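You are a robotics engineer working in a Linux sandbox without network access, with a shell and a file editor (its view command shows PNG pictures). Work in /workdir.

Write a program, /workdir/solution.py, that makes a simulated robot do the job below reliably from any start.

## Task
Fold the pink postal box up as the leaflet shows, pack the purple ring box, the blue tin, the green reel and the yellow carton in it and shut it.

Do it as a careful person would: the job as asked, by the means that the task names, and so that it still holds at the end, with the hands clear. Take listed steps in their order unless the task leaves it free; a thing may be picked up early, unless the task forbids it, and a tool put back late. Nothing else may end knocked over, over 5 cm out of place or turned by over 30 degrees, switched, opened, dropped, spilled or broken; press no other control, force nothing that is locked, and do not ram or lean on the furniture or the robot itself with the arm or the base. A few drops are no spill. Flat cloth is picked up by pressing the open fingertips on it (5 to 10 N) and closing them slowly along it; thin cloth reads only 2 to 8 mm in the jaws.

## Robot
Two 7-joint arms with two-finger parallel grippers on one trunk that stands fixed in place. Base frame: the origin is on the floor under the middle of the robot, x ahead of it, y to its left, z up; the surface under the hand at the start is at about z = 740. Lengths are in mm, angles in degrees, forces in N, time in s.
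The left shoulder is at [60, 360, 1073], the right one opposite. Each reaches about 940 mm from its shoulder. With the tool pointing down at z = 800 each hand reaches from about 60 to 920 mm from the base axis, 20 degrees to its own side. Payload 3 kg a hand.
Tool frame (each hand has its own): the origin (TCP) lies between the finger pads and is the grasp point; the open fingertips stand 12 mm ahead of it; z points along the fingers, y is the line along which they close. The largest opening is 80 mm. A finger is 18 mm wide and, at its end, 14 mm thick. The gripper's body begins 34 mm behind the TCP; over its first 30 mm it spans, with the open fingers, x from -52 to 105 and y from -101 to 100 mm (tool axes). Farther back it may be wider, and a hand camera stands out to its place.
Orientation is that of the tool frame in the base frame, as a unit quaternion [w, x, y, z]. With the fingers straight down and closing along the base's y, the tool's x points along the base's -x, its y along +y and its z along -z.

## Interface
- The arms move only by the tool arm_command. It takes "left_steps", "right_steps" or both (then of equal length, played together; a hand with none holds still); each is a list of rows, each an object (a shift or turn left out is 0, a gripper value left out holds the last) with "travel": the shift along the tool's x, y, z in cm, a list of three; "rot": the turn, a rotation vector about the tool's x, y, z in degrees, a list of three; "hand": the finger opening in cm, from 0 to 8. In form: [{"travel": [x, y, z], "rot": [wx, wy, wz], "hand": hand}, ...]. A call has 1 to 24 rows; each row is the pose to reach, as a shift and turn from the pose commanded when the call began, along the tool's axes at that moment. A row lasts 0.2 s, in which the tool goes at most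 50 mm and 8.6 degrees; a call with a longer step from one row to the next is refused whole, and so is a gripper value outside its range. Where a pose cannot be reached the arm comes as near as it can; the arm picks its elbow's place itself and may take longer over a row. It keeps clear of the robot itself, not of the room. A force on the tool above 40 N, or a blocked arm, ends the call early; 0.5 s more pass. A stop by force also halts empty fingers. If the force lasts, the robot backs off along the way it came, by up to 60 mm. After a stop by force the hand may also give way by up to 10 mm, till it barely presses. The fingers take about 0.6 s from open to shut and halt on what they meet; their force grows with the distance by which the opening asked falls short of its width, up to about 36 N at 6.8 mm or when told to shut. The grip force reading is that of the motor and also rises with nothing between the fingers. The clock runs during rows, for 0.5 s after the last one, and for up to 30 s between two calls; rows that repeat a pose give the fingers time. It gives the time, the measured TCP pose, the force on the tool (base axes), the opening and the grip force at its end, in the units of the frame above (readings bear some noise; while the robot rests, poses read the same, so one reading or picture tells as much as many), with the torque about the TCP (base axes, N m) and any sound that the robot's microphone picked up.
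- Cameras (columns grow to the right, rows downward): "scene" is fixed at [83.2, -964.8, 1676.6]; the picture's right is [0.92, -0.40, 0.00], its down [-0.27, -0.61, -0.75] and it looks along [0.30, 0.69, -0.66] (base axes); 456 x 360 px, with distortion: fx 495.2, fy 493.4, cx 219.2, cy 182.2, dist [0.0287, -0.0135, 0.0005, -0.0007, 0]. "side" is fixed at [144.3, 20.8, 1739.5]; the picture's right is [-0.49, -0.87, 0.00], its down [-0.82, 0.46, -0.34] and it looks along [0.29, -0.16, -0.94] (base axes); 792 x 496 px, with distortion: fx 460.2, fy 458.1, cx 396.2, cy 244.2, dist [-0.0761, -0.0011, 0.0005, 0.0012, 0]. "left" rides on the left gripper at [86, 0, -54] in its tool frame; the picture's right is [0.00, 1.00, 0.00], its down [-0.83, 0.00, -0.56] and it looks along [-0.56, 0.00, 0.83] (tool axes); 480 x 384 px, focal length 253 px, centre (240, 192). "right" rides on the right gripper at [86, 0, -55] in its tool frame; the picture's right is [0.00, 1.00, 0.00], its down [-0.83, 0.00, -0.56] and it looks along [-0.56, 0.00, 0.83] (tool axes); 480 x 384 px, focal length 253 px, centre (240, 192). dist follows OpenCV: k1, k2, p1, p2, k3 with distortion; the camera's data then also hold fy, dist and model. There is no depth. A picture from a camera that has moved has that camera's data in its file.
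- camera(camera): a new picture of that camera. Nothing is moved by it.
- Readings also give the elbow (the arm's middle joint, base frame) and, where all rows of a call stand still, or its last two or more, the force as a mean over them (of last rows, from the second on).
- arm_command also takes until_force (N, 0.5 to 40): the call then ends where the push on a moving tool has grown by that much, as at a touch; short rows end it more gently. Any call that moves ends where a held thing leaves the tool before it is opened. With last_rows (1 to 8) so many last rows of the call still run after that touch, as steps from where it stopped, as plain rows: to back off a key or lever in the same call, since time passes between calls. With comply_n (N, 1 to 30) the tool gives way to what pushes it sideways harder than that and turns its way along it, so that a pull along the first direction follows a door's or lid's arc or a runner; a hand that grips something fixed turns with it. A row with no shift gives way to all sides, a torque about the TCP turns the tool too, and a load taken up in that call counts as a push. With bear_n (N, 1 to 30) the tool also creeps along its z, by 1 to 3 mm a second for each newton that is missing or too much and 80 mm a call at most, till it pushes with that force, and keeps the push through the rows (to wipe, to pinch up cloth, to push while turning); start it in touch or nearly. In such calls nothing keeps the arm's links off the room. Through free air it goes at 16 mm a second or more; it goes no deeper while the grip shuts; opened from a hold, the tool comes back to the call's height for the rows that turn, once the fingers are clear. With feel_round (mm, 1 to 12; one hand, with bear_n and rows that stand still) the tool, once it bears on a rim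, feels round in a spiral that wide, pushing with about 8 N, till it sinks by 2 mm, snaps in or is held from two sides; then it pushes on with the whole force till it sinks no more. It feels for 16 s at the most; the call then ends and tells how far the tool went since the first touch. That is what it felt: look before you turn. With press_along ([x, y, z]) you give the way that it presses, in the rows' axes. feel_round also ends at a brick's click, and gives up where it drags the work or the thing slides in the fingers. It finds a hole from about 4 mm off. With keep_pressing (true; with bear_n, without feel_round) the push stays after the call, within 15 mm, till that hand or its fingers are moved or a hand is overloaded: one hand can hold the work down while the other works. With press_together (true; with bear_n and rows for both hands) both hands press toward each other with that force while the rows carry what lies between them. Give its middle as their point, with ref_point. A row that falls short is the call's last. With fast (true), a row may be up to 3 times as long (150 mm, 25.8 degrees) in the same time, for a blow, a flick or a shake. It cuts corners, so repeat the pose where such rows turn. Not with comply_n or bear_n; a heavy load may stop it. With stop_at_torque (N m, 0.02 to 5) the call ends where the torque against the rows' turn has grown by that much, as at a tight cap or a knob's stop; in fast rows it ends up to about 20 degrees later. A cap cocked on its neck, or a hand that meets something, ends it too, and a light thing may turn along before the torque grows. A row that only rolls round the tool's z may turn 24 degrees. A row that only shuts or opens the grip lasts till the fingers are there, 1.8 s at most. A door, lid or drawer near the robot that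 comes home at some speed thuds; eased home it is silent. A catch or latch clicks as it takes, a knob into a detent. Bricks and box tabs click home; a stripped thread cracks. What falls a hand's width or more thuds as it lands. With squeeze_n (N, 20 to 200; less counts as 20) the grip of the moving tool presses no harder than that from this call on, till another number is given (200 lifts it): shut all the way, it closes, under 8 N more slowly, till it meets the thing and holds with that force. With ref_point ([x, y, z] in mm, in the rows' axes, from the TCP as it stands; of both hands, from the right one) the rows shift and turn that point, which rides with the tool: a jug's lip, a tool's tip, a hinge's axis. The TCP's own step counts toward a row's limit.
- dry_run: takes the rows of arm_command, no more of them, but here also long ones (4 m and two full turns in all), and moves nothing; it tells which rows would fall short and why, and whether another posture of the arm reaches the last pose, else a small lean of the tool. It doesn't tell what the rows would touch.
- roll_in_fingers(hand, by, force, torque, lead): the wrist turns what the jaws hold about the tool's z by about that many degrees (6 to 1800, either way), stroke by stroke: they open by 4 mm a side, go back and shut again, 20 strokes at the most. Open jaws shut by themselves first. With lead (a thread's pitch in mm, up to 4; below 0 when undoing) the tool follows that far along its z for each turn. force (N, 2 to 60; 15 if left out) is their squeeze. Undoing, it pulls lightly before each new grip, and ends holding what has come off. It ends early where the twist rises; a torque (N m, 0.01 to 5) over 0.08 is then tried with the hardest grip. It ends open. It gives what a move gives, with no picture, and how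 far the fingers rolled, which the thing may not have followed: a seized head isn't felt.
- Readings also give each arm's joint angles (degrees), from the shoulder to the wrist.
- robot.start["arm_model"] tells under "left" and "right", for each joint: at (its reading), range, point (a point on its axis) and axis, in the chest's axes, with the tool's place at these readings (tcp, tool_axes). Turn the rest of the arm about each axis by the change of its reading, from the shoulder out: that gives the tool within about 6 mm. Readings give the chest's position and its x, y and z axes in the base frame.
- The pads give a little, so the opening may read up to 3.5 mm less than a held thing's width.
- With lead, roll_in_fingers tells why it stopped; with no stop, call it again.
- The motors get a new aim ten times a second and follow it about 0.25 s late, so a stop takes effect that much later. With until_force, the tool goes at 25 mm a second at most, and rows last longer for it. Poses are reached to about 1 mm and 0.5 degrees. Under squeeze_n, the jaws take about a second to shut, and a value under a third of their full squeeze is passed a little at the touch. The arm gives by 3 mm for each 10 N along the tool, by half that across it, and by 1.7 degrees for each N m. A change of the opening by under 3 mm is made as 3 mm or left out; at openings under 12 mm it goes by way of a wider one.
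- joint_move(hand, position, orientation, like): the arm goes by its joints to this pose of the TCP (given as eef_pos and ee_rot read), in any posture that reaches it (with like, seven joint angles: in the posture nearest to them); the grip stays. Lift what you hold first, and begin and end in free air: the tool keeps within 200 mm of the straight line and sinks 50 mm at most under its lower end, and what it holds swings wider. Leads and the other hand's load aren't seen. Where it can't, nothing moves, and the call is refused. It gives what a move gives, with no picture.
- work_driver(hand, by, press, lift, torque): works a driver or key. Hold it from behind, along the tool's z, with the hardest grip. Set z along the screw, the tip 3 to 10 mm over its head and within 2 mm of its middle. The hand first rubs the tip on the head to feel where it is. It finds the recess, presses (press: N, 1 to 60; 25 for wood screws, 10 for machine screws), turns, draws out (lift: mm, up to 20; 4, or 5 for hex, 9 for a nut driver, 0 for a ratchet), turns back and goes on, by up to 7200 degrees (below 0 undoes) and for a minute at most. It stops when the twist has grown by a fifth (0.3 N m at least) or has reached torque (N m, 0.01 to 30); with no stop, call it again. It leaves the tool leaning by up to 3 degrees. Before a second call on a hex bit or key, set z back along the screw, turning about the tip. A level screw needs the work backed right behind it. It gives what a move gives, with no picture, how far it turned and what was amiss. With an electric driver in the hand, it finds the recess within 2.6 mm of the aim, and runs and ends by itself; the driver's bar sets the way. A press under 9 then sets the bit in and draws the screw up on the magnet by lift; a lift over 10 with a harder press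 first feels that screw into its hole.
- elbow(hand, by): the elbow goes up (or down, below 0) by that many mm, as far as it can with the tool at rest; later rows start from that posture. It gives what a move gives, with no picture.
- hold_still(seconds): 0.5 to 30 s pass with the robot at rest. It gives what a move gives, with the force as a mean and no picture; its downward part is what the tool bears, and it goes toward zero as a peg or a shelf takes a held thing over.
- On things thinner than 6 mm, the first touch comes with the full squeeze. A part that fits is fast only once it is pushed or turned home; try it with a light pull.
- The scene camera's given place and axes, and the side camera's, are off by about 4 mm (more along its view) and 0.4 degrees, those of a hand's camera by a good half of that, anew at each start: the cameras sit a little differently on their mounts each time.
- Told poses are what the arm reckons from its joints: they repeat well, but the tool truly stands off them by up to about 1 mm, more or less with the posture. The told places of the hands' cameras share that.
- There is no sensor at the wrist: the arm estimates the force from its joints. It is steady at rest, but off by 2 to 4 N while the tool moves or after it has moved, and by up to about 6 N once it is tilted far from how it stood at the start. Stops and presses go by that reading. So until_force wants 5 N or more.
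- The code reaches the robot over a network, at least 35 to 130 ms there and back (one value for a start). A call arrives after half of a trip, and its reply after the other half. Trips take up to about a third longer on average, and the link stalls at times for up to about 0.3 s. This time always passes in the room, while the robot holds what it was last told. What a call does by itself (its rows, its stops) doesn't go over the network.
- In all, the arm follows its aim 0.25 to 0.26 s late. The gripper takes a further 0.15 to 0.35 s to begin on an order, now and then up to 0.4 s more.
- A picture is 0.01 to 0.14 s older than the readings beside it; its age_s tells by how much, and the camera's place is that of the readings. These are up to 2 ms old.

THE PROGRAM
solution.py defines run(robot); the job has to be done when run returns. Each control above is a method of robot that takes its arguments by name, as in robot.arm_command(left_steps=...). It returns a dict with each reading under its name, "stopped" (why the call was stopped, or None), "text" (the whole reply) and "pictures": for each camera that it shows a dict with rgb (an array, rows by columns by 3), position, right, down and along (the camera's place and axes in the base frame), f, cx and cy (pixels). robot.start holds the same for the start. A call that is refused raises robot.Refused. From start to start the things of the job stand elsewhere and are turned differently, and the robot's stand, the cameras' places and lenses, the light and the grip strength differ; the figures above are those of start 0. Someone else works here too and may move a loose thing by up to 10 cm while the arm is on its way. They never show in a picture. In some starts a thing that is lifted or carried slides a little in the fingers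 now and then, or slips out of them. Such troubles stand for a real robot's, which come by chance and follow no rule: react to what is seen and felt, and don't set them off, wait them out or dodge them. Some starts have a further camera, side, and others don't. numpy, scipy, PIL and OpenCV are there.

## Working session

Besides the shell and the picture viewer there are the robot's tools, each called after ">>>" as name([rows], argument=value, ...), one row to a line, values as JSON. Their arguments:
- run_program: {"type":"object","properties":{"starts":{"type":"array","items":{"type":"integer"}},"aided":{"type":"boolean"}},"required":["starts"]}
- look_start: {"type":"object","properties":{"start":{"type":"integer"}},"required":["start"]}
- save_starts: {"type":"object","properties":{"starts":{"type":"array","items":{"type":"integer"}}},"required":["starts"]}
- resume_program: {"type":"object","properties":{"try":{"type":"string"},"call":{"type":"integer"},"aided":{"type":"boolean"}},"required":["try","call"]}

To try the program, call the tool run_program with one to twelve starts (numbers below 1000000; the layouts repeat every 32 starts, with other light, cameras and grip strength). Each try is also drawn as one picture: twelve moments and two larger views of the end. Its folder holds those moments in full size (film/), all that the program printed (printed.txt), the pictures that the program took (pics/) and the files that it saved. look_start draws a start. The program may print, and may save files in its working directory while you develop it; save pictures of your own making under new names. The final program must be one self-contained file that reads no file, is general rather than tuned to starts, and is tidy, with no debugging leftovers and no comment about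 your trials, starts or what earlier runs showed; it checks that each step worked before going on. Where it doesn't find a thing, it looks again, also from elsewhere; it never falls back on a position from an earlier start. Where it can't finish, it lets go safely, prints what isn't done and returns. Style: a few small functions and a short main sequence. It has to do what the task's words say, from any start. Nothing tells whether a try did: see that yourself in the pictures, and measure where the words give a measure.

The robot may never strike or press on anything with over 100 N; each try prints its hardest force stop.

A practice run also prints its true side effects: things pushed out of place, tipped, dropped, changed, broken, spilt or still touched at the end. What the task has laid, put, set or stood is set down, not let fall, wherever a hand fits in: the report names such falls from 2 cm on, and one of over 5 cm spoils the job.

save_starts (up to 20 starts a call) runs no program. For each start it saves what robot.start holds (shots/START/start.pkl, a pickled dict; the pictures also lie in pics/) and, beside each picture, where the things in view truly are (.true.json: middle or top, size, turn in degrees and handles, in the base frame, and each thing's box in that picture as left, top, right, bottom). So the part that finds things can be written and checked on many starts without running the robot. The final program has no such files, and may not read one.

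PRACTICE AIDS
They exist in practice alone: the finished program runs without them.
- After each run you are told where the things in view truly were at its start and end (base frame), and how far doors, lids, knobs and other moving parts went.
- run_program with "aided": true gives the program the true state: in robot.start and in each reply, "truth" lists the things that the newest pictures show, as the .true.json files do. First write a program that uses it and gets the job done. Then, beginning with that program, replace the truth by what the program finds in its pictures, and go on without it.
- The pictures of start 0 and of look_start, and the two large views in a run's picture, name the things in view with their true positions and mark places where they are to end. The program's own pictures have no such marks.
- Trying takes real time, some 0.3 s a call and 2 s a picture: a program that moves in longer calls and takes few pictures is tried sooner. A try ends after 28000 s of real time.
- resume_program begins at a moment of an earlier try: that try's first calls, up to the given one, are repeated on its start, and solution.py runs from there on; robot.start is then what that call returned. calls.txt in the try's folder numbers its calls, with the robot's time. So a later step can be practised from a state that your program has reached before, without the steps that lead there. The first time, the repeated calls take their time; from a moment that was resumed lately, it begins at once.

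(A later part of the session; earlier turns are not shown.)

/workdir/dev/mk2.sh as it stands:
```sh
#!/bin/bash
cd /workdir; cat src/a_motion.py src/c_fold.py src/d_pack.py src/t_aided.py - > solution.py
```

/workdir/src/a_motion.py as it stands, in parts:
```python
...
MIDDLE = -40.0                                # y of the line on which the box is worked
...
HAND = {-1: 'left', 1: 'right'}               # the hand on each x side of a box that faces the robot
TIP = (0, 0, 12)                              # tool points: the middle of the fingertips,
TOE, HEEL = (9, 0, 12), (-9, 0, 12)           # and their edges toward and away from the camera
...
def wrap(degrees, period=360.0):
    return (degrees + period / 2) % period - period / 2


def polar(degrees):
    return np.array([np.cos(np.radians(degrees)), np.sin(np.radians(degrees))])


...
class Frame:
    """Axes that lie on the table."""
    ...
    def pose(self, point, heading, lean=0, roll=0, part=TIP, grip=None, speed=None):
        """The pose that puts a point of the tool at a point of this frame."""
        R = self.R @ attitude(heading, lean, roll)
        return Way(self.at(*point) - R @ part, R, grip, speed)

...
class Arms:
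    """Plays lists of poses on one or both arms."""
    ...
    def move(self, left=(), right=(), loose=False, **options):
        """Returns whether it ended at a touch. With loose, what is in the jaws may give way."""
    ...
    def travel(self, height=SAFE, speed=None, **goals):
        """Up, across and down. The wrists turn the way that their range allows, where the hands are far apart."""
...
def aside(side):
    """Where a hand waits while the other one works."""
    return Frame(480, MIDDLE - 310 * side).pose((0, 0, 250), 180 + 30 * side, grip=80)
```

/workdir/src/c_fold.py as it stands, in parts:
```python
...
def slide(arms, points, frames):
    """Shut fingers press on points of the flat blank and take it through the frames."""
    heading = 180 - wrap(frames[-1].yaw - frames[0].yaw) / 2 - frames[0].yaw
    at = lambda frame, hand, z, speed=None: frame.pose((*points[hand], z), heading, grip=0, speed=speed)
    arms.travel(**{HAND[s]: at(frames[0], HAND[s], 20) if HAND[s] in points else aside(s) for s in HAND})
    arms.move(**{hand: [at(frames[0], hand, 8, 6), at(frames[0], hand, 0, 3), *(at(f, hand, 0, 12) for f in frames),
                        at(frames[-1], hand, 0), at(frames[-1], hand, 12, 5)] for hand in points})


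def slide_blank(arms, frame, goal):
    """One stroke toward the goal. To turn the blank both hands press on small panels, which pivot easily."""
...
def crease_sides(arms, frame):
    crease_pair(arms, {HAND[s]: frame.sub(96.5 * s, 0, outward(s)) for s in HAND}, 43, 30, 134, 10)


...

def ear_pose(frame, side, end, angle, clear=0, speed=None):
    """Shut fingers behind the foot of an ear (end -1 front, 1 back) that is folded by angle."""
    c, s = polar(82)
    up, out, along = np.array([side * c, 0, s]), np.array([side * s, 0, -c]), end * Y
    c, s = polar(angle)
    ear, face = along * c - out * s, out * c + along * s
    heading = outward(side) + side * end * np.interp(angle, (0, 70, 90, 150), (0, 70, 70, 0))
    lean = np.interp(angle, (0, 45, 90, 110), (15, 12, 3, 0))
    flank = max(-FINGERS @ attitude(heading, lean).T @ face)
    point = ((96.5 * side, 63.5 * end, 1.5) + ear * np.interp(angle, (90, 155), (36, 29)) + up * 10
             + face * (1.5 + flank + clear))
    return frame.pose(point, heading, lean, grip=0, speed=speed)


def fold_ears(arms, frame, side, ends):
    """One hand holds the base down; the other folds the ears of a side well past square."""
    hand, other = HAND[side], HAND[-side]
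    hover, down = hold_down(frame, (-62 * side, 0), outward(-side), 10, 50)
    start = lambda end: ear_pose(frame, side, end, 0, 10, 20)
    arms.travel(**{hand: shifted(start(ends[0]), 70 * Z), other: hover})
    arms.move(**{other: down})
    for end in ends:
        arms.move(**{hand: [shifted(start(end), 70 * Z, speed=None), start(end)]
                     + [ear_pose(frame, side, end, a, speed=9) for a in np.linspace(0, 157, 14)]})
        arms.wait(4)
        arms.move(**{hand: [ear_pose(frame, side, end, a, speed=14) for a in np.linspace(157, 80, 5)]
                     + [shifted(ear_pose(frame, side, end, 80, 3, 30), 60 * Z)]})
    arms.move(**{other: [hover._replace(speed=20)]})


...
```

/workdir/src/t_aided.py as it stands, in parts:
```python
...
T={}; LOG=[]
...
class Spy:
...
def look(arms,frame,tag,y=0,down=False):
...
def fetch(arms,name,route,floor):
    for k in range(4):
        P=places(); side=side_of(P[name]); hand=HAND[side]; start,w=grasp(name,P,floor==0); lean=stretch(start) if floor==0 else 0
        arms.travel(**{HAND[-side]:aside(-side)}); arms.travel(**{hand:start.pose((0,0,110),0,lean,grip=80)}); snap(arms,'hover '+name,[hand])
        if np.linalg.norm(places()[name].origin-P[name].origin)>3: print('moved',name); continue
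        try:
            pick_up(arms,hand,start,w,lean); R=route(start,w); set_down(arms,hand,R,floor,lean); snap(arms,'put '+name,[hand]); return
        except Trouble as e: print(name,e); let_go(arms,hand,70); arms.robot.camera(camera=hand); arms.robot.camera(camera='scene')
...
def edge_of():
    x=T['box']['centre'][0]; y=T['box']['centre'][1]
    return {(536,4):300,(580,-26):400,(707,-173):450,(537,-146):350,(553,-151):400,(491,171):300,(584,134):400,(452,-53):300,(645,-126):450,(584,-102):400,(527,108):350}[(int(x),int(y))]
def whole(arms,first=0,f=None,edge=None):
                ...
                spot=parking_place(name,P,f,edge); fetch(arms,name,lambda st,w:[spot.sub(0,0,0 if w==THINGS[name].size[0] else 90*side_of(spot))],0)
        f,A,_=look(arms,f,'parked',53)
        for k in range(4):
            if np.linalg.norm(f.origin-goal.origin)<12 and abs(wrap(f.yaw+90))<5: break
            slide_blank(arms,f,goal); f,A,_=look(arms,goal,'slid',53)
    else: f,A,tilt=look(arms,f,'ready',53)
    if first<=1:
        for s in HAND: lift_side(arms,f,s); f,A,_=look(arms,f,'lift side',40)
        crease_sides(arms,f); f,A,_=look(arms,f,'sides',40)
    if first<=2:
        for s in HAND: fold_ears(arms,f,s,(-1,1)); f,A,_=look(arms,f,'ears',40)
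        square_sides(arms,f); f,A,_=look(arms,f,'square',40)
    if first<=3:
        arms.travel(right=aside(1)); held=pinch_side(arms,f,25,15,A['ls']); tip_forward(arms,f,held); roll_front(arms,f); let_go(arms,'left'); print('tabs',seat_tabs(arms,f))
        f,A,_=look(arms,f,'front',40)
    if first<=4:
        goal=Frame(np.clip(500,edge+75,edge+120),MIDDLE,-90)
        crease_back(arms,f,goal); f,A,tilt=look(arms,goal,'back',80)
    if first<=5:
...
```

>>> resume_program(try="061_start13", call=39, aided=true)

```text
start 13: the program ran to its end; ended at 147 s after 26 calls; force stops 0; side effects: none; picture: runs/062_start13/film.png
truly, at the start (base frame, mm): pink postal box middle [707.0, -173.0, 741.0], turned 49.0 degrees; purple ring box middle [695.0, 125.0, 755.0], turned 155.0 degrees; pink postal box inside top [705.0, -172.0, 743.0], turned 49.0 degrees; blue tin middle [719.0, 204.0, 751.0], turned 45.0 degrees; green reel middle [628.0, -411.0, 750.0], turned 49.0 degrees; yellow carton middle [539.0, -349.0, 751.0], turned 173.0 degrees; pink postal box lid flap middle [517.0, -10.0, 741.0], turned to 0.0 degrees (shut 90.0, open 0.0); pink postal box left back ear middle [563.0, -205.0, 741.0], turned to 0.0 degrees (shut 90.0, open 0.0); pink postal box right lid wing middle [645.0, 22.0, 741.0], turned to 0.0 degrees (shut 90.0, open 0.0); pink postal box left lid wing middle [504.0, -141.0, 741.0], turned to 0.0 degrees (shut 90.0, open 0.0); pink postal box lid middle [577.0, -61.0, 741.0], turned to -0.0 degrees (shut 90.0, open 0.0); pink postal box left side middle [629.0, -263.0, 741.0], turned to 0.0 degrees (shut 90.0, open 0.0); pink postal box right back ear middle [717.0, -27.0, 741.0], turned to 0.0 degrees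 (shut 90.0, open 0.0); pink postal box back wall middle [640.0, -115.0, 741.0], turned to -0.0 degrees (shut 90.0, open 0.0); pink postal box left front ear middle [698.0, -321.0, 741.0], turned to -0.0 degrees (shut 90.0, open 0.0); pink postal box right side middle [784.0, -84.0, 741.0], turned to 0.0 degrees (shut 90.0, open 0.0)
truly, at the end (base frame, mm): pink postal box middle [619.0, -44.0, 742.0], turned -88.0 degrees; purple ring box middle [620.0, 285.0, 755.0], turned 90.0 degrees; pink postal box inside top [621.0, -44.0, 743.0], turned -88.0 degrees; blue tin middle [720.0, 345.0, 751.0], turned 60.0 degrees; green reel middle [628.0, -411.0, 750.0], turned 49.0 degrees; yellow carton middle [539.0, -349.0, 751.0], turned 173.0 degrees; pink postal box right side middle [624.0, -162.0, 742.0], turned to -0.0 degrees (shut 90.0, open 0.0); pink postal box left side middle [615.0, 74.0, 742.0], turned to 0.0 degrees (shut 90.0, open 0.0); pink postal box left back ear middle [702.0, 78.0, 742.0], turned to 0.0 degrees (shut 90.0, open 0.0); pink postal box right back ear middle [712.0, -158.0, 742.0], turned to 0.0 degrees (shut 90.0, open 0.0); pink postal box right front ear middle [534.0, -165.0, 742.0], turned to 0.0 degrees (shut 90.0, open 0.0); pink postal box left front ear middle [524.0, 70.0, 742.0], turned to 0.0 degrees (shut 90.0, open 0.0); pink postal box left lid wing middle [789.0, 71.0, 742.0], turned to 0.0 degrees (shut 90.0, open 0.0); pink postal box back wall middle [708.0, -40.0, 742.0], turned to -0.0 degrees (shut 90.0, open 0.0); pink postal box front wall middle [531.0, -47.0, 742.0], turned to -0.0 degrees (shut 90.0, open 0.0); pink postal box right lid wing middle [798.0, -145.0, 742.0], turned to 0.0 degrees (shut 90.0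, open 0.0)
truly, parts that move: pink postal box lid flap turns from 90 (shut) to 0 (open) degrees: 0 at the start, 0 to 0 on the way, 0 at the end; pink postal box left back ear turns from 90 (shut) to 0 (open) degrees: 0 at the start, 0 to 0 on the way, 0 at the end; pink postal box right lid wing turns from 90 (shut) to 0 (open) degrees: 0 at the start, 0 to 0 on the way, 0 at the end; pink postal box left lid wing turns from 90 (shut) to 0 (open) degrees: 0 at the start, 0 to 0 on the way, 0 at the end; pink postal box lid turns from 90 (shut) to 0 (open) degrees: -0 at the start, -0 to -0 on the way, -0 at the end; pink postal box left side turns from 90 (shut) to 0 (open) degrees: 0 at the start, 0 to 0 on the way, 0 at the end; pink postal box right back ear turns from 90 (shut) to 0 (open) degrees: 0 at the start, 0 to 0 on the way, 0 at the end; pink postal box back wall turns from 90 (shut) to 0 (open) degrees: -0 at the start, -0 to -0 on the way, -0 at the end
#6 slid 694 -103 49 0 
#15 slid 597 -80 -27 0 
#21 slid 594 -54 -77 0 
#26 slid 619 -44 -88 0
```

```bash
cd /workdir; dev/mk2.sh <<'E'
def run(robot):
    arms=Arms(Spy(robot)); arms.robot.camera(camera='scene')
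    arms.travel(left=aside(-1))
    sg=1
    for lean,z,v,y in ((0,0,12,53),(0,0,12,0),(12,0,12,0),(0,0,25,0),(12,0,25,0),(0,1.5,12,0),(12,1.5,12,0),(12,-2,12,0),(0,-2,12,0),(12,0,6,0)):
        arms.robot.camera(camera='scene')
        f=Frame(*T['box']['centre'][:2],T['box']['yaw']); c=f.at(0,y); g=Frame(*c[:2],0)
        at=lambda d,z,s=None:g.pose((0,d,z),225,lean,part=TOE if lean else TIP,grip=0,speed=s)
        arms.travel(60,right=at(0,20)); arms.move(right=[at(0,8,6),at(0,z,3),at(0,z)]); F=arms.reply['right_force']
        arms.move(right=[at(sg*80,z,v),at(sg*80,z),at(sg*80,z)]); F2=arms.reply['right_force']; arms.move(right=[at(sg*80,15,5)]); arms.robot.camera(camera='right'); arms.robot.camera(camera='scene')
        print(lean,z,v,y,F,F2,np.round(np.array(T['box']['centre'][:2])-f.origin[:2]),T['box']['yaw']-f.yaw); sg=-sg
E
```

```text
(no output)
```

>>> resume_program(try="061_start13", call=39, aided=true)

```text
start 13: the program ran to its end; ended at 153 s after 72 calls; force stops 0; side effects: none; picture: runs/063_start13/film.png
truly, at the start (base frame, mm): pink postal box middle [707.0, -173.0, 741.0], turned 49.0 degrees; purple ring box middle [695.0, 125.0, 755.0], turned 155.0 degrees; pink postal box inside top [705.0, -172.0, 743.0], turned 49.0 degrees; blue tin middle [719.0, 204.0, 751.0], turned 45.0 degrees; green reel middle [628.0, -411.0, 750.0], turned 49.0 degrees; yellow carton middle [539.0, -349.0, 751.0], turned 173.0 degrees; pink postal box lid flap middle [517.0, -10.0, 741.0], turned to 0.0 degrees (shut 90.0, open 0.0); pink postal box left back ear middle [563.0, -205.0, 741.0], turned to 0.0 degrees (shut 90.0, open 0.0); pink postal box right lid wing middle [645.0, 22.0, 741.0], turned to 0.0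 degrees (shut 90.0, open 0.0); pink postal box left lid wing middle [504.0, -141.0, 741.0], turned to 0.0 degrees (shut 90.0, open 0.0); pink postal box lid middle [577.0, -61.0, 741.0], turned to -0.0 degrees (shut 90.0, open 0.0); pink postal box left side middle [629.0, -263.0, 741.0], turned to 0.0 degrees (shut 90.0, open 0.0); pink postal box right back ear middle [717.0, -27.0, 741.0], turned to 0.0 degrees (shut 90.0, open 0.0); pink postal box back wall middle [640.0, -115.0, 741.0], turned to -0.0 degrees (shut 90.0, open 0.0); pink postal box left front ear middle [698.0, -321.0, 741.0], turned to -0.0 degrees (shut 90.0, open 0.0); pink postal box right side middle [784.0, -84.0, 741.0], turned to 0.0 degrees (shut 90.0, open 0.0)
truly, at the end (base frame, mm): pink postal box middle [725.0, -159.0, 742.0], turned 45.0 degrees; purple ring box middle [620.0, 285.0, 755.0], turned 90.0 degrees; pink postal box inside top [724.0, -158.0, 743.0], turned 45.0 degrees; blue tin middle [720.0, 345.0, 751.0], turned 60.0 degrees; green reel middle [628.0, -411.0, 750.0], turned 49.0 degrees; yellow carton middle [539.0, -349.0, 751.0], turned 173.0 degrees; pink postal box front wall middle [787.0, -222.0, 742.0], turned to 0.0 degrees (shut 90.0, open 0.0); pink postal box back wall middle [663.0, -96.0, 742.0], turned to 0.0 degrees (shut 90.0, open 0.0); pink postal box wall top middle [805.0, -239.0, 742.0], turned to 0.0 degrees (shut 90.0, open 0.0); pink postal box left side middle [641.0, -242.0, 742.0], turned to 0.1 degrees (shut 90.0, open 0.0); pink postal box right side middle [809.0, -76.0, 742.0], turned to 0.0 degrees (shut 90.0, open 0.0); pink postal box inner wall middle [822.0, -257.0, 742.0], turned to 0.0 degrees (shut 90.0, open 0.0); pink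 postal box left front ear middle [705.0, -306.0, 742.0], turned to 0.1 degrees (shut 90.0, open 0.0); pink postal box left back ear middle [580.0, -180.0, 742.0], turned to 0.1 degrees (shut 90.0, open 0.0); pink postal box right front ear middle [873.0, -140.0, 742.0], turned to 0.0 degrees (shut 90.0, open 0.0); pink postal box right back ear middle [747.0, -14.0, 742.0], turned to 0.1 degrees (shut 90.0, open 0.0)
truly, parts that move: pink postal box lid flap turns from 90 (shut) to 0 (open) degrees: 0 at the start, 0 to 0 on the way, 0 at the end; pink postal box left back ear turns from 90 (shut) to 0 (open) degrees: 0 at the start, 0 to 0.1 on the way, 0.1 at the end; pink postal box right lid wing turns from 90 (shut) to 0 (open) degrees: 0 at the start, 0 to 0 on the way, 0 at the end; pink postal box left lid wing turns from 90 (shut) to 0 (open) degrees: 0 at the start, 0 to 0 on the way, 0 at the end; pink postal box lid turns from 90 (shut) to 0 (open) degrees: -0 at the start, -0 to -0 on the way, -0 at the end; pink postal box left side turns from 90 (shut) to 0 (open) degrees: 0 at the start, 0 to 0.1 on the way, 0.1 at the end; pink postal box right back ear turns from 90 (shut) to 0 (open) degrees: 0 at the start, 0 to 0.1 on the way, 0.1 at the end; pink postal box back wall turns from 90 (shut) to 0 (open) degrees: -0 at the start, -0 to -0 on the way, 0 at the end
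0 0 12 53 [-2.0, -1.7, 6.1] [1.7, -3.8, 6.9] [ 1. 70.] 0.0
0 0 12 0 [-1.7, -1.9, 4.8] [-0.4, 2.5, 5.0] [  3. -58.] -2.0
12 0 12 0 [-1.4, -1.8, 5.0] [-1.4, -3.0, 6.2] [ 1. 73.] 3.0
0 0 25 0 [-2.0, -1.4, 5.8] [0.4, 1.4, 5.9] [  3. -53.] -2.0
12 0 25 0 [0.3, 0.1, 4.1] [0.9, -2.9, 5.5] [ 4. 52.] 2.0
0 1.5 12 0 [-0.9, -1.4, 3.6] [-1.2, 0.6, 4.5] [  0. -67.] -3.0
12 1.5 12 0 [-1.4, -1.3, 3.4] [-0.6, -2.6, 4.7] [ 3. 63.] 2.0
12 -2 12 0 [-2.9, -1.1, 8.9] [-0.4, 1.4, 7.6] [  0. -75.] -3.0
0 -2 12 0 [-2.7, -2.2, 9.2] [0.3, -5.0, 7.8] [ 1. 78.] 2.0
12 0 6 0 [-1.2, -1.7, 6.3] [-0.5, 1.5, 5.5] [  2. -69.] -3.0
```

```bash
cd /workdir; python3 - <<'E'
s=open('src/c_fold.py').read()
s=s.replace("""[at(frames[0], hand, 8, 6), at(frames[0], hand, 0, 3), *(at(f, hand, 0, 12) for f in frames),
                        at(frames[-1], hand, 0), at(frames[-1], hand, 12, 5)]""","""[at(frames[0], hand, 8, 6), at(frames[0], hand, -2, 3), *(at(f, hand, -2, 12) for f in frames),
                        at(frames[-1], hand, -2), at(frames[-1], hand, 12, 5)]""")
open('src/c_fold.py','w').write(s)
s=open('src/t_aided.py').read()
s=s.replace("""        for k in range(4):
            if np.linalg.norm(f.origin-goal.origin)<12 and abs(wrap(f.yaw+90))<5: break""","""        for k in range(7):
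            if np.linalg.norm(f.origin-goal.origin)<12 and abs(wrap(f.yaw+90))<4: break""")
s=s.replace("""        crease_sides(arms,f); f,A,_=look(arms,f,'sides',40)
""","""        for k in range(3):
            crease_sides(arms,f); f,A,_=look(arms,f,'sides',40)
            if min(A['ls'],A['rs'])>73: break
""")
s=s.replace("fold_ears(arms,f,s,(-1,1))","fold_ears(arms,f,s,(-1,1),A['ls' if s<0 else 'rs'])")
open('src/t_aided.py','w').write(s)
s=open('src/c_fold.py').read()
s=s.replace("""def ear_pose(frame, side, end, angle, clear=0, speed=None):
    \"\"\"Shut fingers behind the foot of an ear (end -1 front, 1 back) that is folded by angle.\"\"\"
    c, s = polar(82)""","""def ear_pose(frame, side, wall, end, angle, clear=0, speed=None):
    \"\"\"Shut fingers behind the foot of an ear (end -1 front, 1 back) that is folded by angle on its wall.\"\"\"
    c, s = polar(np.interp(angle, (0, 60), (wall, 82)))""")
s=s.replace("def fold_ears(arms, frame, side, ends):","def fold_ears(arms, frame, side, ends, wall):")
s=s.replace("ear_pose(frame, side, end,","ear_pose(frame, side, wall, end,")
open('src/c_fold.py','w').write(s)
E
grep -n "ear_pose" src/c_fold.py; dev/mk2.sh < dev/whole.txt
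```

```text
99:def ear_pose(frame, side, wall, end, angle, clear=0, speed=None):
117:    start = lambda end: ear_pose(frame, side, wall, end, 0, 10, 20)
122:                     + [ear_pose(frame, side, wall, end, a, speed=9) for a in np.linspace(0, 157, 14)]})
124:        arms.move(**{hand: [ear_pose(frame, side, wall, end, a, speed=14) for a in np.linspace(157, 80, 5)]
125:                     + [shifted(ear_pose(frame, side, wall, end, 80, 3, 30), 60 * Z)]})
```

>>> run_program(starts=[0,13,16,21], aided=true)

```text
start 0: the program ran to its end; ended at 73 s after 41 calls; force stops 1, the hardest at 40 N; side effects: postal flap is still touched; picture: runs/064_start0/film.png
truly, at the start (base frame, mm): pink postal box middle [536.0, 4.0, 741.0], turned 148.0 degrees; purple ring box middle [364.0, 81.0, 755.0], turned -113.0 degrees; pink postal box inside top [536.0, 2.0, 743.0], turned 148.0 degrees; blue tin middle [540.0, 237.0, 751.0], turned 20.0 degrees; green reel middle [667.0, -336.0, 750.0], turned 29.0 degrees; yellow carton middle [492.0, -375.0, 751.0], turned 89.0 degrees; pink postal box inner wall middle [608.0, 121.0, 741.0], turned to 0.0 degrees (shut 90.0, open 0.0); pink postal box wall top middle [596.0, 100.0, 741.0], turned to -0.0 degrees (shut 90.0, open 0.0); pink postal box front wall middle [583.0, 79.0, 741.0], turned to -0.0 degrees (shut 90.0, open 0.0); pink postal box right front ear middle [483.0, 143.0, 741.0], turned to -0.0 degrees (shut 90.0, open 0.0); pink postal box left front ear middle [684.0, 19.0, 741.0], turned to -0.0 degrees (shut 90.0, open 0.0); pink postal box left lid wing middle [537.0, -201.0, 741.0], turned to 0.0 degrees (shut 90.0, open 0.0); pink postal box right side middle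 [436.0, 66.0, 741.0], turned to 0.0 degrees (shut 90.0, open 0.0); pink postal box lid flap middle [406.0, -209.0, 741.0], turned to 0.0 degrees (shut 90.0, open 0.0); pink postal box lid middle [447.0, -142.0, 741.0], turned to -0.0 degrees (shut 90.0, open 0.0); pink postal box left side middle [637.0, -58.0, 741.0], turned to 0.0 degrees (shut 90.0, open 0.0)
truly, at the end (base frame, mm): pink postal box middle [517.0, 10.0, 742.0], turned 155.0 degrees; purple ring box middle [370.0, 285.0, 755.0], turned -90.0 degrees; pink postal box inside top [517.0, 8.0, 743.0], turned 155.0 degrees; blue tin middle [571.0, 286.0, 751.0], turned 30.0 degrees; green reel middle [667.0, -336.0, 750.0], turned 29.0 degrees; yellow carton middle [492.0, -375.0, 751.0], turned 89.0 degrees; pink postal box inner wall middle [575.0, 135.0, 742.0], turned to 0.0 degrees (shut 90.0, open 0.0); pink postal box lid flap middle [412.0, -217.0, 742.0], turned to -0.0 degrees (shut 90.0, open 0.0); pink postal box wall top middle [565.0, 112.0, 742.0], turned to -0.0 degrees (shut 90.0, open 0.0); pink postal box front wall middle [555.0, 90.0, 742.0], turned to -0.0 degrees (shut 90.0, open 0.0); pink postal box lid middle [445.0, -146.0, 742.0], turned to 0.0 degrees (shut 90.0, open 0.0); pink postal box right front ear middle [448.0, 141.0, 742.0], turned to 0.0 degrees (shut 90.0, open 0.0); pink postal box left front ear middle [662.0, 42.0, 742.0], turned to 0.0 degrees (shut 90.0, open 0.0); pink postal box left lid wing middle [542.0, -193.0, 742.0], turned to 0.0 degrees (shut 90.0, open 0.0); pink postal box right lid wing middle [346.0, -102.0, 742.0], turned to 0.0 degrees (shut 90.0, open 0.0); pink postal box back wall middle [480.0, -70.0, 742.0], turned to 0.0 degrees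 (shut 90.0, open 0.0)
truly, parts that move: pink postal box inner wall turns from 90 (shut) to 0 (open) degrees: 0 at the start, 0 to 0 on the way, 0 at the end; pink postal box wall top turns from 90 (shut) to 0 (open) degrees: -0 at the start, -0 to -0 on the way, -0 at the end; pink postal box front wall turns from 90 (shut) to 0 (open) degrees: -0 at the start, -0 to -0 on the way, -0 at the end; pink postal box right front ear turns from 90 (shut) to 0 (open) degrees: -0 at the start, -0 to -0 on the way, 0 at the end; pink postal box left front ear turns from 90 (shut) to 0 (open) degrees: -0 at the start, -0 to -0 on the way, 0 at the end; pink postal box left lid wing turns from 90 (shut) to 0 (open) degrees: 0 at the start, 0 to 0 on the way, 0 at the end; pink postal box right side turns from 90 (shut) to 0 (open) degrees: 0 at the start, 0 to 0 on the way, 0 at the end; pink postal box lid flap turns from 90 (shut) to 0 (open) degrees: 0 at the start, 0 to 0 on the way, -0 at the end
#11 start 536 4 149 0 
#38 parked 536 4 149 0 
 #40 stopped in row 14 (right hand): the force on the tool passed its limit at 40 N (the readings are from after the stop); the commanded pose is now the m
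TROUBLE stopped in row 14 (right hand): the force on the tool passed its limit at 40 N (the readings are from after the stop); the commanded pose is now the measured one [('whole', 554), ('slide_blank', 204), ('slide', 185), ('move', 129)]

start 13: the program ran to its end; ended at 116 s after 60 calls; force stops 1, the hardest at 40 N; side effects: postal inner is still touched; picture: runs/064_start13/film.png
truly, at the start (base frame, mm): pink postal box middle [707.0, -173.0, 741.0], turned 49.0 degrees; purple ring box middle [695.0, 125.0, 755.0], turned 155.0 degrees; pink postal box inside top [705.0, -172.0, 743.0], turned 49.0 degrees; blue tin middle [719.0, 204.0, 751.0], turned 45.0 degrees; green reel middle [628.0, -411.0, 750.0], turned 49.0 degrees; yellow carton middle [539.0, -349.0, 751.0], turned 173.0 degrees; pink postal box lid flap middle [517.0, -10.0, 741.0], turned to 0.0 degrees (shut 90.0, open 0.0); pink postal box left back ear middle [563.0, -205.0, 741.0], turned to 0.0 degrees (shut 90.0, open 0.0); pink postal box right lid wing middle [645.0, 22.0, 741.0], turned to 0.0 degrees (shut 90.0, open 0.0); pink postal box left lid wing middle [504.0, -141.0, 741.0], turned to 0.0 degrees (shut 90.0, open 0.0); pink postal box lid middle [577.0, -61.0, 741.0], turned to -0.0 degrees (shut 90.0, open 0.0); pink postal box left side middle [629.0, -263.0, 741.0], turned to 0.0 degrees (shut 90.0, open 0.0); pink postal box right back ear middle [717.0, -27.0, 741.0], turned to 0.0 degrees (shut 90.0, open 0.0); pink postal box back wall middle [640.0, -115.0, 741.0], turned to -0.0 degrees (shut 90.0, open 0.0); pink postal box left front ear middle [698.0, -321.0, 741.0], turned to -0.0 degrees (shut 90.0, open 0.0); pink postal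 box right side middle [784.0, -84.0, 741.0], turned to 0.0 degrees (shut 90.0, open 0.0)
truly, at the end (base frame, mm): pink postal box middle [619.0, -87.0, 742.0], turned -15.0 degrees; purple ring box middle [620.0, 285.0, 755.0], turned 180.0 degrees; pink postal box inside top [619.0, -85.0, 743.0], turned -15.0 degrees; blue tin middle [720.0, 345.0, 751.0], turned 60.0 degrees; green reel middle [628.0, -411.0, 750.0], turned 49.0 degrees; yellow carton middle [539.0, -349.0, 751.0], turned 173.0 degrees; pink postal box inner wall middle [584.0, -220.0, 742.0], turned to 0.0 degrees (shut 90.0, open 0.0); pink postal box wall top middle [590.0, -196.0, 742.0], turned to -0.0 degrees (shut 90.0, open 0.0); pink postal box front wall middle [596.0, -172.0, 742.0], turned to -0.0 degrees (shut 90.0, open 0.0); pink postal box lid flap middle [682.0, 155.0, 741.0], turned to 0.0 degrees (shut 90.0, open 0.0); pink postal box right lid wing middle [767.0, 54.0, 742.0], turned to 0.0 degrees (shut 90.0, open 0.0); pink postal box lid middle [662.0, 79.0, 742.0], turned to -0.0 degrees (shut 90.0, open 0.0); pink postal box left front ear middle [482.0, -144.0, 742.0], turned to 0.0 degrees (shut 90.0, open 0.0); pink postal box right front ear middle [710.0, -204.0, 742.0], turned to 0.0 degrees (shut 90.0, open 0.0); pink postal box left side middle [504.0, -56.0, 742.0], turned to 0.0 degrees (shut 90.0, open 0.0); pink postal box back wall middle [641.0, -1.0, 742.0], turned to -0.0 degrees (shut 90.0, open 0.0)
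truly, parts that move: pink postal box lid flap turns from 90 (shut) to 0 (open) degrees: 0 at the start, 0 to 0 on the way, 0 at the end; pink postal box left back ear turns from 90 (shut) to 0 (open) degrees: 0 at the start, 0 to 0 on the way, 0 at the end; pink postal box right lid wing turns from 90 (shut) to 0 (open) degrees: 0 at the start, 0 to 0 on the way, 0 at the end; pink postal box left lid wing turns from 90 (shut) to 0 (open) degrees: 0 at the start, 0 to 0 on the way, 0 at the end; pink postal box lid turns from 90 (shut) to 0 (open) degrees: -0 at the start, -0 to -0 on the way, -0 at the end; pink postal box left side turns from 90 (shut) to 0 (open) degrees: 0 at the start, 0 to 0 on the way, 0 at the end; pink postal box right back ear turns from 90 (shut) to 0 (open) degrees: 0 at the start, 0 to 0 on the way, 0 at the end; pink postal box back wall turns from 90 (shut) to 0 (open) degrees: -0 at the start, -0 to -0 on the way, -0 at the end
#11 start 707 -173 49 0 
 #19 stopped in row 10 (left hand): the held thing left the tool; the commanded pose is now the measured one
ring box stopped in row 10 (left hand): the held thing left the tool; the commanded pose is now the measured one
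#50 parked 707 -173 49 0 
#55 slid 688 -80 50 0 
 #59 stopped in row 16 (left hand): the force on the tool passed its limit at 40 N (the readings are from after the stop); the commanded pose is now the me
TROUBLE stopped in row 16 (left hand): the force on the tool passed its limit at 40 N (the readings are from after the stop); the commanded pose is now the measured one [('whole', 554), ('slide_blank', 204), ('slide', 185), ('move', 129)]

start 16: the program ran to its end; ended at 264 s after 107 calls; force stops 0; side effects: postal is still touched; postal left front ear is still touched; picture: runs/064_start16/film.png
truly, at the start (base frame, mm): pink postal box middle [537.0, -146.0, 741.0], turned -94.0 degrees; purple ring box middle [636.0, 58.0, 755.0], turned 116.0 degrees; pink postal box inside top [538.0, -146.0, 743.0], turned -94.0 degrees; blue tin middle [612.0, 184.0, 751.0], turned 28.0 degrees; green reel middle [546.0, -335.0, 750.0], turned -8.0 degrees; yellow carton middle [645.0, -336.0, 751.0], turned -37.0 degrees; pink postal box right front ear middle [438.0, -257.0, 741.0], turned to -0.0 degrees (shut 90.0, open 0.0); pink postal box right side middle [528.0, -264.0, 741.0], turned to 0.0 degrees (shut 90.0, open 0.0); pink postal box front wall middle [448.0, -140.0, 741.0], turned to -0.0 degrees (shut 90.0, open 0.0); pink postal box wall top middle [424.0, -138.0, 741.0], turned to -0.0 degrees (shut 90.0, open 0.0); pink postal box inner wall middle [399.0, -136.0, 741.0], turned to 0.0 degrees (shut 90.0, open 0.0); pink postal box right back ear middle [615.0, -270.0, 741.0], turned to 0.0 degrees (shut 90.0, open 0.0); pink postal box left side middle [545.0, -28.0, 741.0], turned to 0.0 degrees (shut 90.0, open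 0.0); pink postal box back wall middle [625.0, -153.0, 741.0], turned to -0.0 degrees (shut 90.0, open 0.0); pink postal box left back ear middle [633.0, -35.0, 741.0], turned to 0.0 degrees (shut 90.0, open 0.0); pink postal box left front ear middle [455.0, -22.0, 741.0], turned to -0.0 degrees (shut 90.0, open 0.0)
truly, at the end (base frame, mm): pink postal box middle [525.0, -23.0, 741.0], turned -89.0 degrees; purple ring box middle [520.0, 285.0, 755.0], turned 90.0 degrees; pink postal box inside top [527.0, -23.0, 743.0], turned -89.0 degrees; blue tin middle [620.0, 345.0, 751.0], turned 30.0 degrees; green reel middle [546.0, -335.0, 750.0], turned -8.0 degrees; yellow carton middle [645.0, -336.0, 751.0], turned -37.0 degrees; pink postal box left front ear middle [452.0, 50.0, 766.0], turned to 70.4 degrees (shut 90.0, open 0.0); pink postal box right side middle [526.0, -127.0, 762.0], turned to 69.3 degrees (shut 90.0, open 0.0); pink postal box front wall middle [437.0, -24.0, 742.0], turned to 0.0 degrees (shut 90.0, open 0.0); pink postal box wall top middle [412.0, -24.0, 742.0], turned to 0.0 degrees (shut 90.0, open 0.0); pink postal box inner wall middle [387.0, -24.0, 742.0], turned to 0.0 degrees (shut 90.0, open 0.0); pink postal box left side middle [524.0, 76.0, 763.0], turned to 83.6 degrees (shut 90.0, open 0.0); pink postal box right front ear middle [436.0, -128.0, 762.0], turned to 0.0 degrees (shut 90.0, open 0.0); pink postal box right back ear middle [614.0, -126.0, 762.0], turned to 0.0 degrees (shut 90.0, open 0.0); pink postal box back wall middle [613.0, -22.0, 741.0], turned to 0.0 degrees (shut 90.0, open 0.0); pink postal box left back ear middle [611.0, 77.0, 763.0], turned to -0.6 degrees (shut 90.0, open 0.0)
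truly, parts that move: pink postal box right front ear turns from 90 (shut) to 0 (open) degrees: -0 at the start, -0 to -0 on the way, 0 at the end; pink postal box right side turns from 90 (shut) to 0 (open) degrees: 0 at the start, 0 to 117.5 on the way, 69.3 at the end; pink postal box front wall turns from 90 (shut) to 0 (open) degrees: -0 at the start, -0 to -0 on the way, 0 at the end; pink postal box wall top turns from 90 (shut) to 0 (open) degrees: -0 at the start, -0 to -0 on the way, 0 at the end; pink postal box inner wall turns from 90 (shut) to 0 (open) degrees: 0 at the start, 0 to 0 on the way, 0 at the end; pink postal box right back ear turns from 90 (shut) to 0 (open) degrees: 0 at the start, 0 to 0.1 on the way, 0 at the end; pink postal box left side turns from 90 (shut) to 0 (open) degrees: 0 at the start, 0 to 141.6 on the way, 83.6 at the end; pink postal box back wall turns from 90 (shut) to 0 (open) degrees: -0 at the start, -0 to -0 on the way, 0 at the end
#11 start 537 -146 -94 0 
tin the thing is not in the fingers
#48 parked 537 -146 -94 0 
#53 slid 494 -41 -92 0 
#58 slid 523 -40 -90 0 
#67 lift side 524 -41 -90 0 ls23
#76 lift side 524 -41 -90 0 rs22
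#85 sides 524 -34 -90 0 ls84 rs64
#94 sides 525 -28 -89 0 rs68
#103 sides 524 -23 -89 0 
 #106 left hand out of reach, approached as far as the arm can: row 20 (row 20: the arm would meet the other arm; short by 6.0 mm and 2.0 degrees)
TROUBLE a pose is out of reach [('whole', 562), ('fold_ears', 279), ('move', 131)]

start 21: the program ran to its end; ended at 118 s after 63 calls; force stops 1, the hardest at 40 N; side effects: postal left back ear is still touched; picture: runs/064_start21/film.png
truly, at the start (base frame, mm): pink postal box middle [452.0, -53.0, 741.0], turned -123.0 degrees; purple ring box middle [601.0, 225.0, 755.0], turned -172.0 degrees; pink postal box inside top [453.0, -54.0, 743.0], turned -123.0 degrees; blue tin middle [713.0, 70.0, 751.0], turned 21.0 degrees; green reel middle [375.0, -304.0, 750.0], turned 24.0 degrees; yellow carton middle [499.0, -426.0, 751.0], turned -107.0 degrees; pink postal box right back ear middle [462.0, -200.0, 741.0], turned to 0.0 degrees (shut 90.0, open 0.0); pink postal box right lid wing middle [539.0, -238.0, 741.0], turned to 0.0 degrees (shut 90.0, open 0.0); pink postal box right side middle [388.0, -152.0, 741.0], turned to 0.0 degrees (shut 90.0, open 0.0); pink postal box left front ear middle [440.0, 95.0, 741.0], turned to -0.0 degrees (shut 90.0, open 0.0); pink postal box lid middle [596.0, -146.0, 741.0], turned to -0.0 degrees (shut 90.0, open 0.0); pink postal box back wall middle [526.0, -101.0, 741.0], turned to -0.0 degrees (shut 90.0, open 0.0); pink postal box left side middle [516.0, 46.0, 741.0], turned to 0.0 degrees (shut 90.0, open 0.0); pink postal box lid flap middle [662.0, -189.0, 741.0], turned to 0.0 degrees (shut 90.0, open 0.0); pink postal box left back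 ear middle [590.0, -2.0, 741.0], turned to 0.0 degrees (shut 90.0, open 0.0); pink postal box right front ear middle [312.0, -103.0, 741.0], turned to -0.0 degrees (shut 90.0, open 0.0)
truly, at the end (base frame, mm): pink postal box middle [444.0, -26.0, 742.0], turned -106.0 degrees; purple ring box middle [570.0, 285.0, 755.0], turned -180.0 degrees; pink postal box inside top [446.0, -27.0, 743.0], turned -106.0 degrees; blue tin middle [420.0, 286.0, 751.0], turned 29.0 degrees; green reel middle [370.0, -366.0, 750.0], turned 14.0 degrees; yellow carton middle [499.0, -426.0, 751.0], turned -107.0 degrees; pink postal box left back ear middle [561.0, 63.0, 742.0], turned to -0.0 degrees (shut 90.0, open 0.0); pink postal box right back ear middle [496.0, -164.0, 741.0], turned to -0.0 degrees (shut 90.0, open 0.0); pink postal box left lid wing middle [641.0, 30.0, 742.0], turned to 0.0 degrees (shut 90.0, open 0.0); pink postal box right side middle [412.0, -140.0, 742.0], turned to 0.0 degrees (shut 90.0, open 0.0); pink postal box right lid wing middle [582.0, -178.0, 742.0], turned to 0.0 degrees (shut 90.0, open 0.0); pink postal box left side middle [477.0, 87.0, 742.0], turned to -0.0 degrees (shut 90.0, open 0.0); pink postal box back wall middle [529.0, -51.0, 742.0], turned to -0.0 degrees (shut 90.0, open 0.0); pink postal box lid middle [609.0, -73.0, 742.0], turned to 0.0 degrees (shut 90.0, open 0.0); pink postal box right front ear middle [325.0, -115.0, 742.0], turned to 0.0 degrees (shut 90.0, open 0.0); pink postal box left front ear middle [390.0, 112.0, 742.0], turned to 0.0 degrees (shut 90.0, open 0.0)
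truly, parts that move: pink postal box right back ear turns from 90 (shut) to 0 (open) degrees: 0 at the start, 0 to 0 on the way, -0 at the end; pink postal box right lid wing turns from 90 (shut) to 0 (open) degrees: 0 at the start, 0 to 0 on the way, 0 at the end; pink postal box right side turns from 90 (shut) to 0 (open) degrees: 0 at the start, 0 to 0 on the way, 0 at the end; pink postal box left front ear turns from 90 (shut) to 0 (open) degrees: -0 at the start, -0 to -0 on the way, 0 at the end; pink postal box lid turns from 90 (shut) to 0 (open) degrees: -0 at the start, -0 to -0 on the way, 0 at the end; pink postal box back wall turns from 90 (shut) to 0 (open) degrees: -0 at the start, -0 to -0 on the way, -0 at the end; pink postal box left side turns from 90 (shut) to 0 (open) degrees: 0 at the start, 0 to 0 on the way, -0 at the end; pink postal box lid flap turns from 90 (shut) to 0 (open) degrees: 0 at the start, 0 to 0 on the way, 0 at the end
#11 start 452 -53 -123 0 
reel the thing is not in the fingers
#60 parked 452 -53 -123 0 
 #62 stopped in row 16 (right hand): the force on the tool passed its limit at 40 N (the readings are from after the stop); the commanded pose is now the m
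TROUBLE stopped in row 16 (right hand): the force on the tool passed its limit at 40 N (the readings are from after the stop); the commanded pose is now the measured one [('whole', 554), ('slide_blank', 204), ('slide', 185), ('move', 129)]
```

```bash
cd /workdir
dev/mk2.sh <<'E'
def slide(arms, points, frames):
    heading = 180 - wrap(frames[-1].yaw - frames[0].yaw) / 2 - frames[0].yaw
    at = lambda frame, hand, z, speed=None: frame.pose((*points[hand], z), heading, grip=0, speed=speed)
    arms.travel(**{HAND[s]: at(frames[0], HAND[s], 20) if HAND[s] in points else aside(s) for s in HAND})
    arms.move(**{hand: [at(frames[0], hand, 8, 6), at(frames[0], hand, -2, 3)] for hand in points})
    def p(): print(*[(np.round(arms.reply[h+'_force']),np.round(np.array(arms.reply[h+'_eef_pos'])-arms.aim[h].p,1),round(arms.reply[h+'_joint angles'][5]),round(arms.reply[h+'_elbow'][2])) for h in points])
    p()
    for f in frames[1:]:
        arms.move(**{hand: [at(f, hand, -2, 12)] for hand in points}); p()
    arms.move(**{hand: [at(f, hand, 12, 5)] for hand in points})
def run(robot):
    arms=Arms(Spy(robot)); arms.robot.camera(camera='scene')
    f=Frame(*T['box']['centre'][:2],T['box']['yaw']); edge=edge_of(); goal=Frame(edge+175,MIDDLE,-90)
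    slide_blank(arms,f,goal); f,A,_=look(arms,goal,'slid',53)
E
```

```text
(no output)
```

>>> resume_program(try="064_start21", call=60, aided=true)

```text
start 21: the program crashed; ended at 125 s after 12 calls; force stops 1, the hardest at 40 N; side effects: postal left back ear is still touched; picture: runs/065_start21/film.png
truly, at the start (base frame, mm): pink postal box middle [452.0, -53.0, 741.0], turned -123.0 degrees; purple ring box middle [601.0, 225.0, 755.0], turned -172.0 degrees; pink postal box inside top [453.0, -54.0, 743.0], turned -123.0 degrees; blue tin middle [713.0, 70.0, 751.0], turned 21.0 degrees; green reel middle [375.0, -304.0, 750.0], turned 24.0 degrees; yellow carton middle [499.0, -426.0, 751.0], turned -107.0 degrees; pink postal box right back ear middle [462.0, -200.0, 741.0], turned to 0.0 degrees (shut 90.0, open 0.0); pink postal box right lid wing middle [539.0, -238.0, 741.0], turned to 0.0 degrees (shut 90.0, open 0.0); pink postal box right side middle [388.0, -152.0, 741.0], turned to 0.0 degrees (shut 90.0, open 0.0); pink postal box left front ear middle [440.0, 95.0, 741.0], turned to -0.0 degrees (shut 90.0, open 0.0); pink postal box lid middle [596.0, -146.0, 741.0], turned to -0.0 degrees (shut 90.0, open 0.0); pink postal box back wall middle [526.0, -101.0, 741.0], turned to -0.0 degrees (shut 90.0, open 0.0); pink postal box left side middle [516.0, 46.0, 741.0], turned to 0.0 degrees (shut 90.0, open 0.0); pink postal box lid flap middle [662.0, -189.0, 741.0], turned to 0.0 degrees (shut 90.0, open 0.0); pink postal box left back ear middle [590.0, -2.0, 741.0], turned to 0.0 degrees (shut 90.0, open 0.0); pink postal box right front ear middle [312.0, -103.0, 741.0], turned to -0.0 degrees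 (shut 90.0, open 0.0)
truly, at the end (base frame, mm): pink postal box middle [455.0, -38.0, 742.0], turned -92.0 degrees; purple ring box middle [570.0, 285.0, 755.0], turned -180.0 degrees; pink postal box inside top [456.0, -38.0, 743.0], turned -92.0 degrees; blue tin middle [420.0, 286.0, 751.0], turned 29.0 degrees; green reel middle [370.0, -366.0, 750.0], turned 14.0 degrees; yellow carton middle [499.0, -426.0, 751.0], turned -107.0 degrees; pink postal box right back ear middle [537.0, -159.0, 742.0], turned to 0.0 degrees (shut 90.0, open 0.0); pink postal box left back ear middle [547.0, 76.0, 742.0], turned to 0.0 degrees (shut 90.0, open 0.0); pink postal box left side middle [459.0, 80.0, 742.0], turned to -0.0 degrees (shut 90.0, open 0.0); pink postal box right lid wing middle [624.0, -153.0, 742.0], turned to 0.0 degrees (shut 90.0, open 0.0); pink postal box right side middle [450.0, -156.0, 742.0], turned to -0.0 degrees (shut 90.0, open 0.0); pink postal box left lid wing middle [633.0, 63.0, 742.0], turned to 0.0 degrees (shut 90.0, open 0.0); pink postal box back wall middle [543.0, -42.0, 742.0], turned to 0.0 degrees (shut 90.0, open 0.0); pink postal box lid middle [626.0, -45.0, 742.0], turned to -0.0 degrees (shut 90.0, open 0.0); pink postal box left front ear middle [369.0, 83.0, 742.0], turned to 0.0 degrees (shut 90.0, open 0.0); pink postal box right front ear middle [360.0, -152.0, 742.0], turned to 0.0 degrees (shut 90.0, open 0.0)
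truly, parts that move: pink postal box right back ear turns from 90 (shut) to 0 (open) degrees: 0 at the start, 0 to 0 on the way, 0 at the end; pink postal box right lid wing turns from 90 (shut) to 0 (open) degrees: 0 at the start, 0 to 0 on the way, 0 at the end; pink postal box right side turns from 90 (shut) to 0 (open) degrees: 0 at the start, 0 to 0 on the way, -0 at the end; pink postal box left front ear turns from 90 (shut) to 0 (open) degrees: -0 at the start, -0 to -0 on the way, 0 at the end; pink postal box lid turns from 90 (shut) to 0 (open) degrees: -0 at the start, -0 to -0 on the way, -0 at the end; pink postal box back wall turns from 90 (shut) to 0 (open) degrees: -0 at the start, -0 to -0 on the way, 0 at the end; pink postal box left side turns from 90 (shut) to 0 (open) degrees: 0 at the start, 0 to 0 on the way, -0 at the end; pink postal box lid flap turns from 90 (shut) to 0 (open) degrees: 0 at the start, 0 to 0 on the way, 0 at the end
(array([-1.,  2., 11.]), array([-0.1, -0.4,  5.3]), 32, 1242) (array([-5., -2., 16.]), array([0.2, 0.3, 5.1]), 10, 1326)
(array([ 1., -3., 10.]), array([ 0.9, -2.8,  5.3]), 29, 1255) (array([ 0., -7., 14.]), array([ 1.3, -0.9,  5.2]), 12, 1321)
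(array([ 4., -4.,  8.]), array([ 2.4, -1.3,  5.4]), 28, 1260) (array([-6.,  2., 14.]), array([-0. ,  1.7,  5.2]), 13, 1318)
(array([ 6., -2.,  9.]), array([ 2.1, -1.3,  5.3]), 27, 1265) (array([-7.,  0., 13.]), array([-0.7,  1.9,  5. ]), 14, 1315)
(array([ 4., -1., 11.]), array([ 2.6, -1.3,  5.3]), 26, 1270) (array([-8., -0., 14.]), array([-0.4,  1.4,  5.1]), 15, 1312)
(array([ 4., -2., 10.]), array([ 2.5, -1.2,  5.3]), 24, 1275) (array([-6., -1., 14.]), array([-0.1,  1.2,  5.3]), 17, 1309)
(array([ 5., -2., 11.]), array([ 2.7, -0.7,  5.5]), 24, 1279) (array([-8., -3., 13.]), array([-0.8,  1.2,  5.1]), 18, 1305)
(array([ 6.,  0., 10.]), array([ 2.6, -0.4,  5.3]), 23, 1283) (array([-9., -2., 13.]), array([-0.5,  1.2,  5. ]), 19, 1301)
(array([ 4.,  3., 10.]), array([2.8, 0.1, 5.3]), 22, 1287) (array([-8., -2., 13.]), array([-0.7,  1.1,  5.2]), 21, 1296)
 #12 stopped in row 3 (right hand): the force on the tool passed its limit at 40 N (the readings are from after the stop); the commanded pose is now the me
Traceback (most recent call last):
  File "solution.py", line 603, in run
    slide_blank(arms,f,goal); f,A,_=look(arms,goal,'slid',53)
    ~~~~~~~~~~~^^^^^^^^^^^^^
  File "solution.py", line 204, in slide_blank
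    slide(arms, points, [frame] + turned * int(abs(part) > 10) + [goal] * int(part == spin))
    ~~~~~^^^^^^^^^^^^^^^^^^^^^^^^^^^^^^^^^^^^^^^^^^^^^^^^^^^^^^^^^^^^^^^^^^^^^^^^^^^^^^^^^^^
  File "solution.py", line 598, in slide
    arms.move(**{hand: [at(f, hand, -2, 12)] for hand in points}); p()
    ~~~~~~~~~^^^^^^^^^^^^^^^^^^^^^^^^^^^^^^^^^^^^^^^^^^^^^^^^^^^^
  File "solution.py", line 129, in move
    raise Trouble(stop)
<run_path>.Trouble: stopped in row 3 (right hand): the force on the tool passed its limit at 40 N (the readings are from after the stop); the commanded pose is now the measured one
```

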